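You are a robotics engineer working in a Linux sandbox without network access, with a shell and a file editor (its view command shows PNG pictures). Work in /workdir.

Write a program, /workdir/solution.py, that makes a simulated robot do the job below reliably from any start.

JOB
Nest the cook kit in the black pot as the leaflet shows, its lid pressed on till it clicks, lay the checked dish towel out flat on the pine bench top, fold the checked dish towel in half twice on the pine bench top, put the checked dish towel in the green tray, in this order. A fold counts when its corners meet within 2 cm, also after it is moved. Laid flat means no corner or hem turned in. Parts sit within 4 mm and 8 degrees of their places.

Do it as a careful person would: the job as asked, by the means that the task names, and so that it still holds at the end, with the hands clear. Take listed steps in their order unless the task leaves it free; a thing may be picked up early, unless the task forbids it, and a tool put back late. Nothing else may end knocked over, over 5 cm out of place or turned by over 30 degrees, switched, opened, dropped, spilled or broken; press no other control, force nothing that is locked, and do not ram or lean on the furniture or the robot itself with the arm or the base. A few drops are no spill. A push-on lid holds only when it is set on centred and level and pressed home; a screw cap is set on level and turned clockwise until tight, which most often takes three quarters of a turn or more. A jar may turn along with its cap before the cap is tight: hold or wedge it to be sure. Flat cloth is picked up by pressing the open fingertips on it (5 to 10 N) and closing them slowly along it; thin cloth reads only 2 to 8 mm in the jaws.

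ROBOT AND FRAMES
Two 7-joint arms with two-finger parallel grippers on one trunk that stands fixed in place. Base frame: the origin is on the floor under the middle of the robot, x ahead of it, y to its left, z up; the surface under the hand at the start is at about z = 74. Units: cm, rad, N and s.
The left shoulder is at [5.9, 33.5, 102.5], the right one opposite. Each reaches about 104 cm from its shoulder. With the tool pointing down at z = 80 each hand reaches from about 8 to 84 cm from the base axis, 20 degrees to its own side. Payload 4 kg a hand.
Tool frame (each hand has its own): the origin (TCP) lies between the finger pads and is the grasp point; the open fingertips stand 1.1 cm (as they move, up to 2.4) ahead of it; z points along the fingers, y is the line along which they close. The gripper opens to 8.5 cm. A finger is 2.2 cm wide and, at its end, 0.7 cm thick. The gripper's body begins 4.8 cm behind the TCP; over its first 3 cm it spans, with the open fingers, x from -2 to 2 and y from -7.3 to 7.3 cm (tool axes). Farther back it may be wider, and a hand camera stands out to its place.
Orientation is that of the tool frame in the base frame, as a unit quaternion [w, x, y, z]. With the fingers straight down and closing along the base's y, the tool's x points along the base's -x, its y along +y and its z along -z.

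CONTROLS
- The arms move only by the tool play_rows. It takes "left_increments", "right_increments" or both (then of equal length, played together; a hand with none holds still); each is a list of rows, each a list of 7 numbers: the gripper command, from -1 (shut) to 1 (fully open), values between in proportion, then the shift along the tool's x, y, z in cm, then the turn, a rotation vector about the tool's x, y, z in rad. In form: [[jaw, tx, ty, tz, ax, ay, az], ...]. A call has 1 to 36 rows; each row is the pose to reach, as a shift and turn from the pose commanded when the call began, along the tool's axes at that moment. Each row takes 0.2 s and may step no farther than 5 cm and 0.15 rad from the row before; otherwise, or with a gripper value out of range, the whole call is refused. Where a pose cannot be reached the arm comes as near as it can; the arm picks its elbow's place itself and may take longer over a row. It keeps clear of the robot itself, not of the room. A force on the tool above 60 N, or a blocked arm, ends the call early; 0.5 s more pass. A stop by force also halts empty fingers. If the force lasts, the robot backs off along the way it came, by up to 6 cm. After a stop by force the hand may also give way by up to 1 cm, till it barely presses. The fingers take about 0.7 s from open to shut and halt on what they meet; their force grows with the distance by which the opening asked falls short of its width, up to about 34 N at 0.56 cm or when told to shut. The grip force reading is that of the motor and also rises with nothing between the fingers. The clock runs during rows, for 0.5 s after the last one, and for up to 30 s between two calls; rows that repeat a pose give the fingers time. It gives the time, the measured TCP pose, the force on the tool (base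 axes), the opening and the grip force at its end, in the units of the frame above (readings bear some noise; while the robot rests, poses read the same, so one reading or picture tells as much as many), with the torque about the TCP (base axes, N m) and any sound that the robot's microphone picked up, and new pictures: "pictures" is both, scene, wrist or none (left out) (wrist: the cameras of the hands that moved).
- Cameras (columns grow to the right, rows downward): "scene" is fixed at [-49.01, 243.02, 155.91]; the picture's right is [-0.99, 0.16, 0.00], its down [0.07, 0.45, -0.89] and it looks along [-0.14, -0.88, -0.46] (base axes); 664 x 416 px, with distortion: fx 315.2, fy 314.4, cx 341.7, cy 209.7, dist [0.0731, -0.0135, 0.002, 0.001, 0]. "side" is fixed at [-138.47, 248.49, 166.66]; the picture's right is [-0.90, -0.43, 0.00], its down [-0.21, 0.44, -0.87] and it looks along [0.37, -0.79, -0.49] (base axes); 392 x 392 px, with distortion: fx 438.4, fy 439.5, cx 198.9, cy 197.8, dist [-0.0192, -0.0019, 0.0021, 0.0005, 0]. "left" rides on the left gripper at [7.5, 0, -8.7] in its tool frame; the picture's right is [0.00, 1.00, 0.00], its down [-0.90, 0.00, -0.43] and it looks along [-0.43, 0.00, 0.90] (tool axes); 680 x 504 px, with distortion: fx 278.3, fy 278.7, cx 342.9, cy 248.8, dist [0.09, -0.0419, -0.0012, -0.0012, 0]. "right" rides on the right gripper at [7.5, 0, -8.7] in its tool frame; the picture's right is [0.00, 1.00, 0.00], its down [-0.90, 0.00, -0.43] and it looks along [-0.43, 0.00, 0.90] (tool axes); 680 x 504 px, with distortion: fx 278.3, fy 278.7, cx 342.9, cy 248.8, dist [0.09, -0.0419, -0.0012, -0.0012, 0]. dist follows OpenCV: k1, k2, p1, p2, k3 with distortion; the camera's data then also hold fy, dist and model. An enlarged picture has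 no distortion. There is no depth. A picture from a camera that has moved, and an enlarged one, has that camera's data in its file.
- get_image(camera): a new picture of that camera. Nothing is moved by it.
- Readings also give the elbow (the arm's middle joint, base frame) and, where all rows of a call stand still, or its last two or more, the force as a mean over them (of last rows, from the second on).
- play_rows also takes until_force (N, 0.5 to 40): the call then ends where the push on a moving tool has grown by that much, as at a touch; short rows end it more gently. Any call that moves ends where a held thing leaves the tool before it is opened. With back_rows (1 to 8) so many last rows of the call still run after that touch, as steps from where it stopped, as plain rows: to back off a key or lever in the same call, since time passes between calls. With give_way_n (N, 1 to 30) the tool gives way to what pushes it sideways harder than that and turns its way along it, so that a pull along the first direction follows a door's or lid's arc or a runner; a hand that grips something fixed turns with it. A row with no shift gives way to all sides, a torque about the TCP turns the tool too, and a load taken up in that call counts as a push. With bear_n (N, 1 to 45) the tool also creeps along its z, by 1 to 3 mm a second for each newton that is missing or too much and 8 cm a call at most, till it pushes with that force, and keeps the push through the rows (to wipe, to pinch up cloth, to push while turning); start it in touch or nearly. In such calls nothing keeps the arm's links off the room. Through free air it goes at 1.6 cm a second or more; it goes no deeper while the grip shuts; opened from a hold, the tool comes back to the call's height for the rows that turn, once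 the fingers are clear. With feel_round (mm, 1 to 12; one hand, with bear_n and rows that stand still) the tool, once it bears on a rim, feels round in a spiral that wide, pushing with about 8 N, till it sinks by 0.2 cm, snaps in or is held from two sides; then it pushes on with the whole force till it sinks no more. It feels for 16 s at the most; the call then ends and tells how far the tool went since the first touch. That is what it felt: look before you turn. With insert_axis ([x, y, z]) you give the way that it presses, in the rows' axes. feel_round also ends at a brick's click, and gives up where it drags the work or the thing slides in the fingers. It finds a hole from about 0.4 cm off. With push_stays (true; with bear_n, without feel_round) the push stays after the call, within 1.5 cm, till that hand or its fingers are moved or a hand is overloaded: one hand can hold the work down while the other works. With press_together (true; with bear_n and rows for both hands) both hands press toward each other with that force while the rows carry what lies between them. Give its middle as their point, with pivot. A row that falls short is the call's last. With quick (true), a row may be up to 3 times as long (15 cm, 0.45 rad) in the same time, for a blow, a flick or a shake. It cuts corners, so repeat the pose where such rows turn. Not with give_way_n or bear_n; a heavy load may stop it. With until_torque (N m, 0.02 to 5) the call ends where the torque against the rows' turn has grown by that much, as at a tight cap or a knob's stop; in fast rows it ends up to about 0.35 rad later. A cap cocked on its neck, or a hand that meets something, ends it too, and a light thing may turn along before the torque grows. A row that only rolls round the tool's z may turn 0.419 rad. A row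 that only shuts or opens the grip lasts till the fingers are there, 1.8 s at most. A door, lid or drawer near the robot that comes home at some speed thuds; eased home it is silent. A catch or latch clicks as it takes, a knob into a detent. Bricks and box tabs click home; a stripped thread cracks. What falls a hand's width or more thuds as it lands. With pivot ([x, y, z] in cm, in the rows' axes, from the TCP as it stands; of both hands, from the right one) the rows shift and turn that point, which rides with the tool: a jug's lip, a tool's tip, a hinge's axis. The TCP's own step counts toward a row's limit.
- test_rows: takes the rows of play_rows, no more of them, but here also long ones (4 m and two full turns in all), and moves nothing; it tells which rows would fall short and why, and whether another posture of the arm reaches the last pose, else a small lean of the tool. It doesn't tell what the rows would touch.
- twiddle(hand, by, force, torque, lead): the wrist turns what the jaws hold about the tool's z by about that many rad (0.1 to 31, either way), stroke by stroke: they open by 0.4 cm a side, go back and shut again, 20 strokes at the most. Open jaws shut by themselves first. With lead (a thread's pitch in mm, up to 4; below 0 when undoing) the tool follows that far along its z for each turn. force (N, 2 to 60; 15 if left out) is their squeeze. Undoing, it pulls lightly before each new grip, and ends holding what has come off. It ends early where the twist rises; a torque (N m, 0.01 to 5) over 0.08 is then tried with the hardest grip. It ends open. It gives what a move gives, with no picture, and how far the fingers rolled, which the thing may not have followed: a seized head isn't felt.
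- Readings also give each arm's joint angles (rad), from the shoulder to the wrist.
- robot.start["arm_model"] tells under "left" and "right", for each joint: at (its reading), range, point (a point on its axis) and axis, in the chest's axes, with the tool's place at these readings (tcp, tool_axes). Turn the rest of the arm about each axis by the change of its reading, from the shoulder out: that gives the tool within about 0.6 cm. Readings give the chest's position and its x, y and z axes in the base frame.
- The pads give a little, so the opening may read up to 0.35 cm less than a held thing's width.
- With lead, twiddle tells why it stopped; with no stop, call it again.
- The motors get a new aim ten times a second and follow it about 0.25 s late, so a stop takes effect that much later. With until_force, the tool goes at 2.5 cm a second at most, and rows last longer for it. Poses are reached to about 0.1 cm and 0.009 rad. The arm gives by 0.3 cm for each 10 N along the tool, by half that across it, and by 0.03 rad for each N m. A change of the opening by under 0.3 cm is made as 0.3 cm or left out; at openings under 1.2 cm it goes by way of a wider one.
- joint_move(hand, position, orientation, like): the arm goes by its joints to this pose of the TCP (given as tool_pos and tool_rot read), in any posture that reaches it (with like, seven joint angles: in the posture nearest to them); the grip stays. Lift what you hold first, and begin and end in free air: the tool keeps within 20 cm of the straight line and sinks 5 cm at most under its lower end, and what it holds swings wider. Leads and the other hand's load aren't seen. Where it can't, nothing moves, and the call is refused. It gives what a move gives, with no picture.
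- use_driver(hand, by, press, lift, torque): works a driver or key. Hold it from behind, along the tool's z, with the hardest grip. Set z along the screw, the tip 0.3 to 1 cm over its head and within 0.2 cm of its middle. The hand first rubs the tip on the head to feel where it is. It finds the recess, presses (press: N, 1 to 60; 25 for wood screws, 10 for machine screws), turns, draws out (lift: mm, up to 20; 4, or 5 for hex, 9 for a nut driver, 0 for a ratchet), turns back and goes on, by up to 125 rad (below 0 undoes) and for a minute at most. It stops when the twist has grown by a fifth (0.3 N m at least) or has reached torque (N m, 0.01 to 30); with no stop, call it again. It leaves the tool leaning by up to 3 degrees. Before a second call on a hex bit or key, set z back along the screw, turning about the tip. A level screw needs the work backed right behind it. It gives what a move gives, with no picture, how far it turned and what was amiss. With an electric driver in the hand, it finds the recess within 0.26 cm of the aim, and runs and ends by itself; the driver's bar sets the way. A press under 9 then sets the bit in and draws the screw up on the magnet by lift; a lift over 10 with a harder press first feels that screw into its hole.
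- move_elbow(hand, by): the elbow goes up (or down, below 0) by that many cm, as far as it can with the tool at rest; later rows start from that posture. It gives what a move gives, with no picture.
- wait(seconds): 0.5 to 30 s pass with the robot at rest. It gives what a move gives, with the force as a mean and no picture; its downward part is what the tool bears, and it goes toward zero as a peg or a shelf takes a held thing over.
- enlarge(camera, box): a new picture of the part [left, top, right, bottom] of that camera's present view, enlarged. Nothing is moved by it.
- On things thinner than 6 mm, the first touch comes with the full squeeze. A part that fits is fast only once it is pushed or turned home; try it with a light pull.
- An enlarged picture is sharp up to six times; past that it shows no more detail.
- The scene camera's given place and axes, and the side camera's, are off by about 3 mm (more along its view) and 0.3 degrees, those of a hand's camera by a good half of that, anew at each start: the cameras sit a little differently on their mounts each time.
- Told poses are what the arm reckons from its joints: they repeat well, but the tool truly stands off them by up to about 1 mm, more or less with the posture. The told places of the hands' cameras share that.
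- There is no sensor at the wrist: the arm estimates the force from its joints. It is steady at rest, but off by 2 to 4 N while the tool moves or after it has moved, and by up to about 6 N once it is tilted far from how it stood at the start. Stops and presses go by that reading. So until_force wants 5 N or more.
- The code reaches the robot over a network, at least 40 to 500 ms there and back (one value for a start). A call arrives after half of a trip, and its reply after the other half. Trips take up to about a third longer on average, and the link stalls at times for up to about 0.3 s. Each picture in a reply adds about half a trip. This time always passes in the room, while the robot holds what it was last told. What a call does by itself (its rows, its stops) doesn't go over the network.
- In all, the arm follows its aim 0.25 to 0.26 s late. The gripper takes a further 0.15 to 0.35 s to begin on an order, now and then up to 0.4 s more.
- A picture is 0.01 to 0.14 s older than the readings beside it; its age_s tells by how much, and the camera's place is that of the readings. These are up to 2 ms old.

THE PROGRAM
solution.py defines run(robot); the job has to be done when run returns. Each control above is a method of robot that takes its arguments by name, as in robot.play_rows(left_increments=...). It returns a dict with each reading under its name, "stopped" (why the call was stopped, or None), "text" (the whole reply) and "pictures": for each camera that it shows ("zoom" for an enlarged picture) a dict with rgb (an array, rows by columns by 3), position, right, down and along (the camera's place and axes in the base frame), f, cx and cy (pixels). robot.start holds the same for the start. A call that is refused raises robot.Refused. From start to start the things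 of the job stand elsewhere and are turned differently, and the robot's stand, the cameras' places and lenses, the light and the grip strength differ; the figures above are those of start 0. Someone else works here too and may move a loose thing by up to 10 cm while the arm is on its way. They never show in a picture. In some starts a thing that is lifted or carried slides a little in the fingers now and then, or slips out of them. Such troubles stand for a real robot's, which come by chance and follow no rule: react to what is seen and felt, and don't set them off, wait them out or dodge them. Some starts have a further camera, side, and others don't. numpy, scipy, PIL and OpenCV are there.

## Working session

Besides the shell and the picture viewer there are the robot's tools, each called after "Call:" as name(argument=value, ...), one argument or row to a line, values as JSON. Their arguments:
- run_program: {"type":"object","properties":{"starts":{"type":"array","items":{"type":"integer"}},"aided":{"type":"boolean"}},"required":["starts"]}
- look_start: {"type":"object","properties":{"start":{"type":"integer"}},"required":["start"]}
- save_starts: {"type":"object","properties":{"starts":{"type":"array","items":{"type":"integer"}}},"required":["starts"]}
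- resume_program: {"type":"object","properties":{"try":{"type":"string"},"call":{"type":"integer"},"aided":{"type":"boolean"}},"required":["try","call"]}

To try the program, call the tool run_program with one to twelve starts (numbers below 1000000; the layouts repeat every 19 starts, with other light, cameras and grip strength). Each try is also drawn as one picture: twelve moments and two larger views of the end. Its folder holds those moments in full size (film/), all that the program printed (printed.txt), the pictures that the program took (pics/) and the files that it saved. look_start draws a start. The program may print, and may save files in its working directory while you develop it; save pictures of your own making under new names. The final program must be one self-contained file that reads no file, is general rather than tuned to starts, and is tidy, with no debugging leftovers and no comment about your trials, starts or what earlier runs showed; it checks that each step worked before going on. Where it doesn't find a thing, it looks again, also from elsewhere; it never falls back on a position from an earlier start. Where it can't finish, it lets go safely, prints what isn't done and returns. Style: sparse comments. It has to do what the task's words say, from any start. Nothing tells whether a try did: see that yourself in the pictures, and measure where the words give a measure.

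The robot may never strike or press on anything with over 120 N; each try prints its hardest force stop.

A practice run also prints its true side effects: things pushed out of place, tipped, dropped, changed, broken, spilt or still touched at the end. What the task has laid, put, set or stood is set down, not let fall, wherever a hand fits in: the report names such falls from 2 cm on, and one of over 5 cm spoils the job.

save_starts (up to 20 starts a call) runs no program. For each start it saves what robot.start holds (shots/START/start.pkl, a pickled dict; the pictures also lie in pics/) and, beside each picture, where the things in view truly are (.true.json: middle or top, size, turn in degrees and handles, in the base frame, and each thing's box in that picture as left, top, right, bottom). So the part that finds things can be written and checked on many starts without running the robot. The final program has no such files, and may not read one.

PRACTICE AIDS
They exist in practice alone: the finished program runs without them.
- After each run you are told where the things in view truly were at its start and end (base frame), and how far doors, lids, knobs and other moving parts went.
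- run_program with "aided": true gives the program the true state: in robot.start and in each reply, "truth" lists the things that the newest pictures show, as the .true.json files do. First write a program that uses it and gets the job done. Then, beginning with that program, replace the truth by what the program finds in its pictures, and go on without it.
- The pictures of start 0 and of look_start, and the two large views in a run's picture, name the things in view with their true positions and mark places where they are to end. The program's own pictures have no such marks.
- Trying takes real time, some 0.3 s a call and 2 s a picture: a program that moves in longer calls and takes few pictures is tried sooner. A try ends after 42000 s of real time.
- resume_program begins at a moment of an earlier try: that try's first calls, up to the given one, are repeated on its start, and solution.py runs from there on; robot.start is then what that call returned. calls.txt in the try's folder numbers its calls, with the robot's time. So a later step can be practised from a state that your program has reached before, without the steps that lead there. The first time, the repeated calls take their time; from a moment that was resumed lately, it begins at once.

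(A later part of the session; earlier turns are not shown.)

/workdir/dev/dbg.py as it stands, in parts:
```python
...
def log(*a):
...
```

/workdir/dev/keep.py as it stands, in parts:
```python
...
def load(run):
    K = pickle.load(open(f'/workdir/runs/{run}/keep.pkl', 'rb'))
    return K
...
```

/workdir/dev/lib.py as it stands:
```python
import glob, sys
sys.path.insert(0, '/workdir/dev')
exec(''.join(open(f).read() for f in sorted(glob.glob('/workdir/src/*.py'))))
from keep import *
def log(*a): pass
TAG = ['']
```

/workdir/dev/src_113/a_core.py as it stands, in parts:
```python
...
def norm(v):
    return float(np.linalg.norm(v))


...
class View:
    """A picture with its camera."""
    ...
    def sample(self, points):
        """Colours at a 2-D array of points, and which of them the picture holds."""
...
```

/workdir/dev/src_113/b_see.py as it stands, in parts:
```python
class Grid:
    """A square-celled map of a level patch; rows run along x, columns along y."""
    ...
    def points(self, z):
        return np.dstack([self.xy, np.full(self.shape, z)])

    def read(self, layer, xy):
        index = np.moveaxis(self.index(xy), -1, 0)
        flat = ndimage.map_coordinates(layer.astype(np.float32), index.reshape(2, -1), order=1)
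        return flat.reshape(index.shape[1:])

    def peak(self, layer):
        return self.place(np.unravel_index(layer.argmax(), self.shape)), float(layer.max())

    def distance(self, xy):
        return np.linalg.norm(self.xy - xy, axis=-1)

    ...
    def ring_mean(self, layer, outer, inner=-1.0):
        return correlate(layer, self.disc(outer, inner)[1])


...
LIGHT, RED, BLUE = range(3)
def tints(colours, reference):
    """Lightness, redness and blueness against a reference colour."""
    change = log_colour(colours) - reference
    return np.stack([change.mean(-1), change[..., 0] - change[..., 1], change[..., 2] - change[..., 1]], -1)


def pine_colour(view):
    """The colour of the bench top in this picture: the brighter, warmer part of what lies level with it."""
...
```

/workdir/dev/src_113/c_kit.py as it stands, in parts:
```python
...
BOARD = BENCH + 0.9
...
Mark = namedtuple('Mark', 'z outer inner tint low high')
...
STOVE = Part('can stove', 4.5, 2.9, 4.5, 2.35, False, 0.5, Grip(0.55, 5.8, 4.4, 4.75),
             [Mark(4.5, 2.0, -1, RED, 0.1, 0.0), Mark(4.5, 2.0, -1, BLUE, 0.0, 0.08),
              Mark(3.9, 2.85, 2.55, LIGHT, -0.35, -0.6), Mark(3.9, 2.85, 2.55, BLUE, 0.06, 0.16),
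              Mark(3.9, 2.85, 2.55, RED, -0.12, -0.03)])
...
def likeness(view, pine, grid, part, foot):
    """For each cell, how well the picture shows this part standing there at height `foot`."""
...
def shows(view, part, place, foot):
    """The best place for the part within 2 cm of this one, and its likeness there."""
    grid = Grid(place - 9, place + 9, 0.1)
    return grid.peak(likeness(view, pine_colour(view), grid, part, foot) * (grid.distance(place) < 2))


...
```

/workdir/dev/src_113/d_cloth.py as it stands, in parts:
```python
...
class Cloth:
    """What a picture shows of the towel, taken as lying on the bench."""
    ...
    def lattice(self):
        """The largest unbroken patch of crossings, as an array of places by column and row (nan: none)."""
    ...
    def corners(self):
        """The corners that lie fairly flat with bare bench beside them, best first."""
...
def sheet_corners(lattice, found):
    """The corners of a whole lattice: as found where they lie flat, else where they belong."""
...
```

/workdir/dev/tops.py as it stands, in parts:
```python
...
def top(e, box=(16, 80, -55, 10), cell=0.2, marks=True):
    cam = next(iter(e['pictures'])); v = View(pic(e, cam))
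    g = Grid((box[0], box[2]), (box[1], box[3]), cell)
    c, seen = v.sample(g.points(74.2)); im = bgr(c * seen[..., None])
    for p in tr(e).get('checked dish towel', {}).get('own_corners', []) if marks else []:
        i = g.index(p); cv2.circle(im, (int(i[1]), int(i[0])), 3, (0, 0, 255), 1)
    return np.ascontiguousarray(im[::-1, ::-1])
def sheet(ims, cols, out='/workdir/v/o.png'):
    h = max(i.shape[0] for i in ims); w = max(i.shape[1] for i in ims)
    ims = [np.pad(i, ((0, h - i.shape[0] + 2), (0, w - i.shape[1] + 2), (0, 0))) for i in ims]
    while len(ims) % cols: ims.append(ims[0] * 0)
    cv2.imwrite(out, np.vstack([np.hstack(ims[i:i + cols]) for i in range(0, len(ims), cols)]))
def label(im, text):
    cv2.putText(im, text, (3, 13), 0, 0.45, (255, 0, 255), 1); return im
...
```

View /workdir/v/o.png

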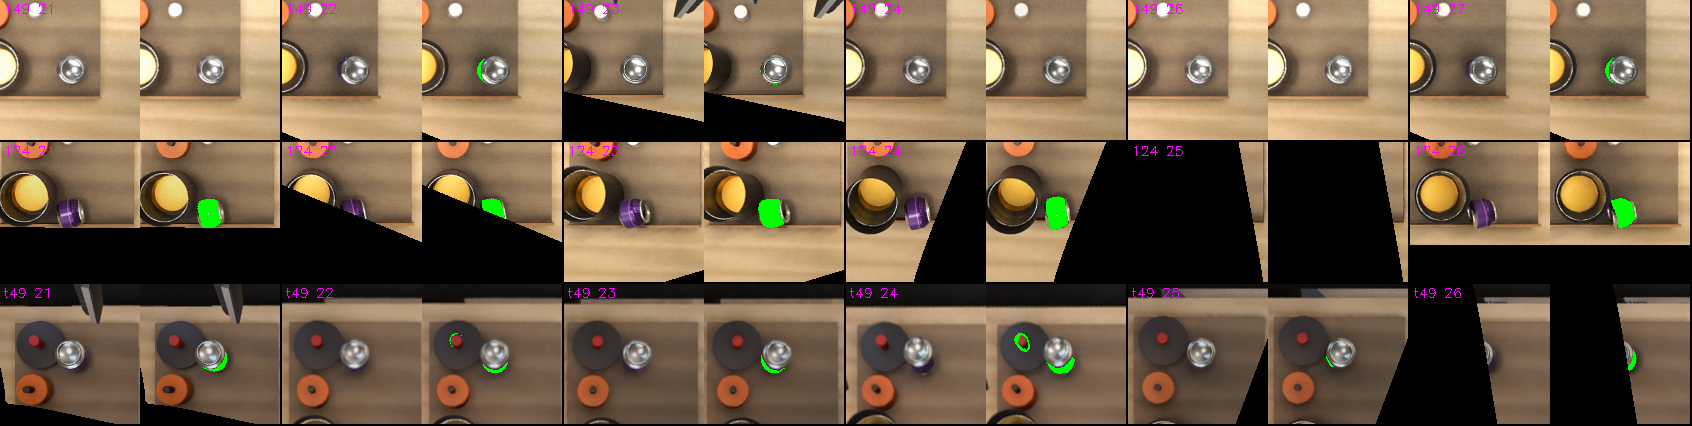

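```bash
cd /workdir && cat > /tmp/p.py <<'E'
exec(open('/workdir/dev/tops.py').read().split("if __name__")[0])
import glob,re
UP = STOVE._replace(rim_z=3.9, rim_radius=2.8, marks=[*STOVE.marks[:2], Mark(4.0, 2.0, -1, LIGHT, -0.8, -0.5)])
UP2 = UP._replace(rim_z=4.5, rim_radius=2.25)
for R,I in (('113_start149',range(21,31)),('104_start124',(21,23,24)),('026_start49',range(20,27))):
    K=load(R)
    for i in I:
        if i>=len(K): continue
        v=View(pic(K[i])); pine=pine_colour(v)
        t=tr(K[i]).get('purple can stove'); c=np.array(t['centre'][:2])
        g=Grid((20,-14),(82,58),0.14); out=[]
        for P in (STOVE,UP,UP2):
            s=likeness(v,pine,g,P,BOARD); near=g.distance(c)<2.5
            out.append('%.2f/%.2f e%.1f'%(s[near].max(), s[~near].max(), norm(g.peak(s*near)[0]-c)))
        col,seen=v.sample(g.points(BOARD+2.9)); ti=tints(col,pine)
        s=g.ring_mean(seen&(ti[...,RED]>0.0)&(ti[...,BLUE]>0.3),2.6)
        out.append('%.2f/%.2f e%.1f'%(s[g.distance(c)<5].max(), s[g.distance(c)>5].max(), norm(g.peak(s)[0]-c)))
        print(R,i,round(v.origin[2]),out)
for d in sorted(glob.glob('/workdir/runs/1[01][134]_*'))+sorted(glob.glob('/workdir/runs/072_*')):
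    L=open(d+'/log.txt').read().split('\n')
    if not any('locate can' in l for l in L): continue
    K=load(d.split('/')[-1]); o=[]; on=False
    for l in L:
        if 'locate' in l: on='locate can' in l
        if 'locate can' in l: o.append(l.split()[-1])
        if on and 'inspect' in l:
            i=int(re.search(r' p(\d+)\]',l).group(1)); t=tr(K[i]).get('black billy pot')
            o.append('pot%.2f'%shows(View(pic(K[i])),STOVE,np.array(t['centre'][:2]),BOARD+0.5)[1])
    print(d[-3:],*o,end=' | ')
E
python3 /tmp/p.py
```

```text
113_start149 21 126 ['0.24/0.24 e0.2', '0.75/0.50 e0.1', '0.79/0.46 e0.5', '0.00/0.00 e28.9']
113_start149 22 120 ['0.38/0.20 e0.6', '0.81/0.45 e0.1', '0.64/0.42 e0.4', '0.13/0.06 e1.3']
113_start149 23 99 ['0.06/0.21 e0.2', '0.75/0.33 e0.3', '0.73/0.30 e0.2', '0.02/0.03 e24.8']
113_start149 24 126 ['0.32/0.22 e0.3', '0.75/0.46 e0.1', '0.72/0.47 e0.4', '0.00/0.00 e47.9']
113_start149 25 100 ['0.04/0.21 e0.2', '0.75/0.32 e0.1', '0.76/0.33 e0.4', '0.01/0.03 e24.5']
113_start149 26 126 ['0.29/0.23 e0.3', '0.75/0.50 e0.1', '0.72/0.46 e0.5', '0.00/0.00 e39.2']
113_start149 27 120 ['0.44/0.18 e0.5', '0.84/0.44 e0.1', '0.69/0.43 e0.7', '0.14/0.05 e1.3']
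113_start149 28 99 ['0.03/0.21 e0.2', '0.75/0.32 e0.3', '0.77/0.34 e0.6', '0.01/0.03 e24.8']
113_start149 29 126 ['0.32/0.23 e0.3', '0.76/0.51 e0.1', '0.76/0.48 e0.6', '0.00/0.00 e27.9']
113_start149 30 120 ['0.42/0.18 e0.5', '0.80/0.44 e0.1', '0.65/0.43 e0.6', '0.13/0.06 e1.2']
104_start124 21 126 ['0.04/0.24 e2.4', '0.01/0.38 e2.4', '0.00/0.43 e2.5', '0.87/0.06 e0.3']
104_start124 23 122 ['0.16/0.30 e2.4', '0.03/0.43 e2.2', '0.05/0.46 e2.4', '0.90/0.10 e0.9']
104_start124 24 120 ['0.03/0.26 e2.5', '0.05/0.41 e2.3', '0.02/0.44 e2.3', '0.86/0.09 e0.1']
026_start49 20 103 ['0.35/0.20 e1.3', '0.85/0.30 e0.5', '0.73/0.32 e0.5', '0.39/0.21 e1.8']
026_start49 21 99 ['0.01/0.28 e1.6', '0.89/0.31 e0.6', '0.78/0.28 e0.3', '0.18/0.12 e1.8']
026_start49 22 126 ['0.10/0.23 e1.4', '0.85/0.47 e0.6', '0.63/0.48 e0.6', '0.17/0.10 e1.9']
026_start49 23 120 ['0.06/0.20 e1.4', '0.87/0.43 e0.5', '0.72/0.57 e0.6', '0.18/0.10 e1.7']
026_start49 24 122 ['0.23/0.21 e1.6', '0.81/0.38 e0.6', '0.58/0.48 e0.6', '0.33/0.21 e1.9']
026_start49 25 120 ['0.09/0.20 e1.2', '0.88/0.39 e0.5', '0.67/0.52 e0.8', '0.04/0.02 e1.1']
026_start49 26 120 ['0.17/0.12 e1.0', '0.33/0.24 e0.4', '0.35/0.24 e1.0', '0.15/0.12 e1.8']
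124 0.93 pot0.00 0.00 | 125 0.94 pot0.08 | 126 0.94 pot0.10 | 127 0.92 pot0.01 | 128 0.94 pot0.09 | Traceback (most recent call last):
  File "/tmp/p.py", line 22, in <module>
    K=load(d.split('/')[-1]); o=[]; on=False
  File "/workdir/dev/keep.py", line 5, in load
    K = pickle.load(open(f'/workdir/runs/{run}/keep.pkl', 'rb'))
                    ~~~~^^^^^^^^^^^^^^^^^^^^^^^^^^^^^^^^^^^^^^^
FileNotFoundError: [Errno 2] No such file or directory: '/workdir/runs/104_start129/keep.pkl'
```

```bash
cd /workdir && for s in 153 157 156 155; do echo == $s; awk '/UPSET (not quartered|missed)/{f=1} f' runs/113_start$s/log.txt | grep -E "UPSET|pinched|span|towel|corner grip" | cut -c1-135 | head -36; done
```

```text
== 153
[468 1041s p71] UPSET not quartered
[475 1054s p72] state towel 34,-22,1.1 32,-22,0.1 34,-23,0.5 34,-22,0.5 0.25 top 2.8 sides 0.9 2.3 2.2 1.9
[483 1074s p73]   pinched l 0.31/36
[490 1090s p74] tip towel 37,24,13.7 44,14,1.0 39,12,1.1 39,24,12.6 0.11 top 24.2 sides 2.0 17.8 5.3 16.6
[490 1090s p74] UPSET not in view
[501 1117s p75] state towel 41,2,0.3 57,-13,0.5 51,-11,0.1 44,-1,0.1 0.18 top 6.8 sides 4.4 22.1 5.7 12.5
[509 1138s p76]   pinched l 0.39/35
[516 1154s p77] tip towel 43,22,3.6 38,8,6.5 41,10,5.4 43,16,3.3 0.11 top 24.4 sides 5.3 14.6 3.7 7.0
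[516 1154s p77] UPSET not in view
[527 1178s p78] state towel 53,-7,0.2 42,-20,1.0 49,-18,0.7 51,-11,0.1 0.14 top 7.5 sides 4.9 17.3 7.4 7.0
[535 1201s p79]   pinched l 0.31/11
[536 1204s p79]   pinched l 0.23/36
[543 1219s p80] tip towel 46,12,2.1 36,22,12.9 37,21,9.4 39,10,1.0 0.11 top 23.9 sides 7.2 17.6 4.2 13.3
[543 1219s p80] UPSET not in view
[554 1243s p81] state towel 55,-17,0.9 40,-1,0.8 45,-7,0.1 47,-17,0.1 0.16 top 6.4 sides 8.2 21.6 7.6 10.3
[562 1264s p82]   pinched l 0.21/36
[569 1281s p83] tip towel 43,18,6.9 42,6,9.5 38,-6,0.7 38,3,0.1 0.16 top 23.9 sides 17.3 12.3 15.8 9.4
[576 1300s p84]   pinched r 0.60/4
[577 1303s p84]   pinched r 0.36/36
[580 1313s p84] span 42.46
[589 1333s p85] tip towel 36,-13,0.1 50,-32,0.4 42,-52,22.5 43,-41,0.3 0.27 top 25.2 sides 29.5 23.9 30.4 24.7
[596 1348s p86]   pinched l 0.29/36
[599 1358s p86] span 49.59
[606 1374s p87] tips towel 33,5,1.4 52,-15,1.4 33,-46,5.7 52,-28,0.1 0.47 top 8.3 sides 38.2 27.4 36.6 26.6
[613 1389s p88]   pinched l 0.21/35
== 157
[532 1056s p84] UPSET missed
[554 1089s p89] state towel 21,-8,0.1 19,-8,-1.4 19,-7,0.1 21,-9,0.0 0.25 top 3.3 sides 0.6 2.5 2.0 2.0
[562 1114s p90]   pinched l 0.29/38
[569 1130s p91] tip towel 47,11,1.4 37,25,13.4 39,26,14.6 46,10,1.0 0.15 top 23.6 sides 1.1 21.1 2.7 22.1
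[569 1130s p91] UPSET not in view
[580 1155s p92] state towel 48,-20,0.7 42,2,0.1 43,4,0.2 47,-20,0.1 0.18 top 5.8 sides 1.7 22.8 1.9 24.8
[588 1174s p93]   pinched l 0.32/37
[595 1190s p94] tip towel 34,13,4.0 41,18,3.9 40,15,5.9 32,10,7.1 0.11 top 24.2 sides 4.6 8.0 3.9 8.8
[595 1190s p94] UPSET not in view
[606 1215s p95] state towel 45,-16,0.2 50,-11,0.4 47,-15,0.1 37,-16,0.1 0.17 top 6.4 sides 8.3 7.0 4.4 10.5
[614 1238s p96]   pinched l 0.60/14
[615 1241s p96]   pinched l 0.43/38
[622 1256s p97] tip towel 36,14,6.3 37,18,4.2 40,20,9.6 41,11,9.0 0.11 top 24.8 sides 6.1 4.7 6.3 8.9
[622 1256s p97] UPSET not in view
[633 1282s p98] state towel 45,-14,0.1 46,-10,0.1 46,-7,0.1 47,-16,0.1 0.15 top 6.3 sides 2.5 4.1 3.5 9.1
[641 1302s p99]   pinched l 0.29/38
[648 1319s p100] tip towel 34,4,0.5 31,17,1.0 42,16,5.7 35,10,8.9 0.12 top 24.7 sides 10.4 12.7 11.8 9.7
[648 1319s p100] UPSET not in view
[659 1343s p101] state towel 44,-22,1.5 40,-8,0.1 50,-12,0.1 39,-16,0.8 0.18 top 6.7 sides 7.8 15.0 11.2 11.6
[667 1366s p102]   pinched l 0.68/16
[668 1369s p102]   pinched l 0.36/38
[675 1385s p103] tip towel 38,5,0.6 36,19,1.3 36,23,4.3 43,19,8.1 0.13 top 24.0 sides 16.3 14.1 5.2 8.9
[675 1385s p103] UPSET not in view
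== 156
[331 677s p60] UPSET not quartered
[338 691s p61] state towel 34,-26,0.8 32,-24,0.7 33,-25,0.1 33,-24,0.7 0.26 top 2.3 sides 1.7 2.3 0.9 0.9
[346 712s p62]   pinched l 0.40/27
[353 729s p63] tip towel 40,6,11.9 44,2,1.4 42,1,0.9 43,4,14.4 0.11 top 23.2 sides 3.9 11.7 1.5 13.9
[353 729s p63] UPSET not in view
[364 754s p64] state towel 49,-18,1.5 50,-26,0.6 47,-26,0.1 50,-18,1.8 0.15 top 5.1 sides 1.0 8.5 3.3 8.3
[372 773s p65]   pinched l 0.92/25
[373 776s p65]   pinched l 0.92/26
[374 778s p65]   pinched l 0.92/25
[375 781s p65]   pinched l 0.92/26
[383 799s p66] tip towel 33,-5,0.1 52,-26,0.2 35,-2,0.2 41,11,19.4 0.34 top 23.4 sides 26.2 28.9 29.5 23.9
[390 817s p67]   pinched r 0.28/6
[391 819s p67]   pinched r 0.24/27
[394 830s p67] span 49.58
[401 846s p68] tips towel 53,-28,1.6 35,-52,4.0 57,-19,0.8 31,-4,1.0 0.51 top 6.3 sides 32.8 29.6 39.7 30.2
[408 863s p69]   pinched l 0.28/10
[409 865s p69]   pinched l 0.24/27
[422 896s p70] state towel 35,-48,0.1 69,-46,0.2 67,-3,0.9 33,-5,0.1 0.97 top 1.2 sides 42.6 34.0 43.1 34.9
[435 926s p72]   pinched l 0.24/27 r 0.28/3
[436 928s p72]   pinched l 0.24/26 r 0.24/27
[449 964s p73] RESULT corner grip 1.15 0.28 8.40 [20.59, -0.98, 125.58]
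[469 1001s p75] quartered towel 34,-24,0.9 32,-24,0.6 33,-24,0.1 34,-23,0.7 0.26 top 2.4 sides 1.1 1.2 0.9 2.0
[472 1004s p76] UPSET not quartered
[479 1018s p77] state towel 34,-24,0.9 32,-24,0.6 33,-24,0.1 34,-23,0.7 0.26 top 2.4 sides 1.1 1.2 0.9 2.0
[487 1041s p78]   pinched l 0.24/10
[488 1044s p78]   pinched l 0.20/25
[495 1059s p79] tip towel 44,-2,0.8 40,-11,0.4 39,-5,0.2 44,7,12.4 0.19 top 23.3 sides 14.6 9.6 5.3 17.9
[502 1080s p80]   pinched r 0.28/4
[503 1082s p80]   pinched r 0.24/27
[506 1091s p80] span 39.30
[515 1111s p81] tip towel 36,-43,0.1 43,-57,23.6 33,-34,0.1 43,-13,2.0 0.38 top 23.6 sides 30.7 27.8 34.0 22.8
[522 1132s p82]   pinched l 0.32/4
[523 1134s p82]   pinched l 0.24/26
[526 1144s p82] span 49.81
[533 1162s p83] tips towel 56,-31,1.5 35,-51,6.7 56,-18,0.9 32,1,1.2 0.51 top 6.7 sides 40.2 30.0 39.2 30.9
[540 1177s p84]   pinched l 0.24/19
== 155
[424 890s p67] UPSET not quartered
[431 901s p68] state towel 33,-24,0.3 29,-22,0.1 29,-22,0.6 33,-24,1.0 0.26 top 2.7 sides 1.2 4.8 0.7 4.9
[439 925s p69]   pinched l 0.19/12
[440 927s p69]   pinched l 0.17/39
[447 943s p70] tip towel 40,24,11.1 25,17,2.2 44,7,0.4 40,12,1.4 0.18 top 23.1 sides 15.6 18.8 21.1 6.0
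[454 959s p71]   pinched r 0.31/39
[457 968s p71] span 34.79
[466 986s p72] tip towel 33,2,0.2 37,-17,0.1 36,-42,23.1 40,-25,0.3 0.29 top 23.9 sides 28.4 20.1 33.5 28.6
[473 998s p73]   pinched l 0.36/40
[476 1009s p73] span 49.79
[483 1023s p74] tips towel 29,17,1.2 45,-1,0.1 28,-36,6.0 50,-15,0.6 0.46 top 6.8 sides 38.5 24.1 39.2 30.7
[490 1036s p75]   pinched l 0.00/32
[498 1059s p75]   pinched l 0.36/5
[499 1062s p75]   pinched l 0.24/34
[513 1093s p76] state towel 28,12,0.4 62,11,0.1 63,-31,0.1 31,-31,0.1 0.93 top 2.4 sides 43.2 33.7 41.8 32.0
[522 1113s p77] state towel 28,12,0.8 62,10,0.1 65,-31,0.5 30,-31,0.1 0.96 top 1.2 sides 42.6 33.5 41.5 34.6
[531 1134s p78] state towel 29,12,0.5 63,11,0.1 65,-30,0.5 30,-31,0.1 0.99 top 1.0 sides 43.1 33.9 41.9 35.2
[544 1159s p80]   pinched l 0.24/25 r 0.24/40
[557 1195s p81] RESULT corner grip 0.90 0.24 40.00 [20.98, -0.49, 124.58]
[576 1230s p83] quartered towel 27,-22,1.5 29,-22,0.3 27,-23,0.5 27,-24,0.8 0.26 top 2.1 sides 2.2 2.7 2.2 1.4
[579 1232s p84] UPSET not quartered
[586 1244s p85] state towel 27,-22,1.5 29,-22,0.3 27,-23,0.5 27,-24,0.8 0.26 top 2.1 sides 2.2 2.7 2.2 1.4
[594 1270s p86]   pinched l 0.19/16
[601 1286s p87] tip towel 40,24,12.9 33,15,2.6 40,2,0.2 36,13,0.1 0.21 top 23.3 sides 17.6 15.8 15.0 11.6
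[608 1306s p88]   pinched r 0.36/5
[609 1308s p88]   pinched r 0.29/36
[612 1317s p88] span 39.97
[621 1338s p89] tip towel 30,-19,0.5 44,-15,0.9 37,-42,22.4 42,-19,1.5 0.23 top 23.3 sides 11.9 14.8 35.6 31.7
[628 1355s p90]   pinched l 0.48/6
[629 1358s p90]   pinched l 0.31/40
[632 1367s p90] span 42.41
[641 1384s p91] tip towel 34,23,21.2 42,22,2.0 34,-1,1.2 41,16,1.2 0.20 top 27.2 sides 22.0 20.6 24.5 18.6
[648 1398s p92]   pinched r 0.29/40
[651 1407s p92] span 43.60
```

```bash
cd /workdir && cat > /tmp/p.py <<'E'
exec(open('/workdir/dev/tops.py').read().split("if __name__")[0])
import glob,re
ims=[]
for d in sorted(glob.glob('/workdir/runs/113_*')):
    L=open(d+'/log.txt').read().split('\n'); K=None
    for l in L:
        if '  faults' in l:
            w=l.split('faults')[1].split(); fl=eval('['+l.split('[')[-1])
            if int(w[0])+2*int(w[1])<=3 and max(fl)>0.16:
                K=K or load(d.split('/')[-1]); i=int(re.search(r' p(\d+)\]',l).group(1))
                pine=pine_colour(View(pic(next(e for e in K if e['tag']=='bench'))))
                v=View(pic(K[i])); C=np.array(tr(K[i])['checked dish towel']['own_corners']); m=C.mean(0)
                cl=Cloth(v,pine,m[:2]-34,m[:2]+34,z=74.25); lat=cl.lattice(); cs=sheet_corners(lat,cl.corners()); c=max(cs,key=lambda c:c.flaw)
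                k=np.linalg.norm(C[:,:2]-c.tip,axis=1).argmin()
                p=c.tip+2*(c.hems[0]+c.hems[1])
                ims.append(label(top(K[i],(p[0]-8,p[0]+8,p[1]-8,p[1]+8),0.065),'%s %d %.2f z%.1f e%.1f'%(d[-3:],i,c.flaw,C[k,2]-74,norm(C[k,:2]-c.tip))))
sheet(ims,7)
E
python3 /tmp/p.py
```

```text
(no output)
```

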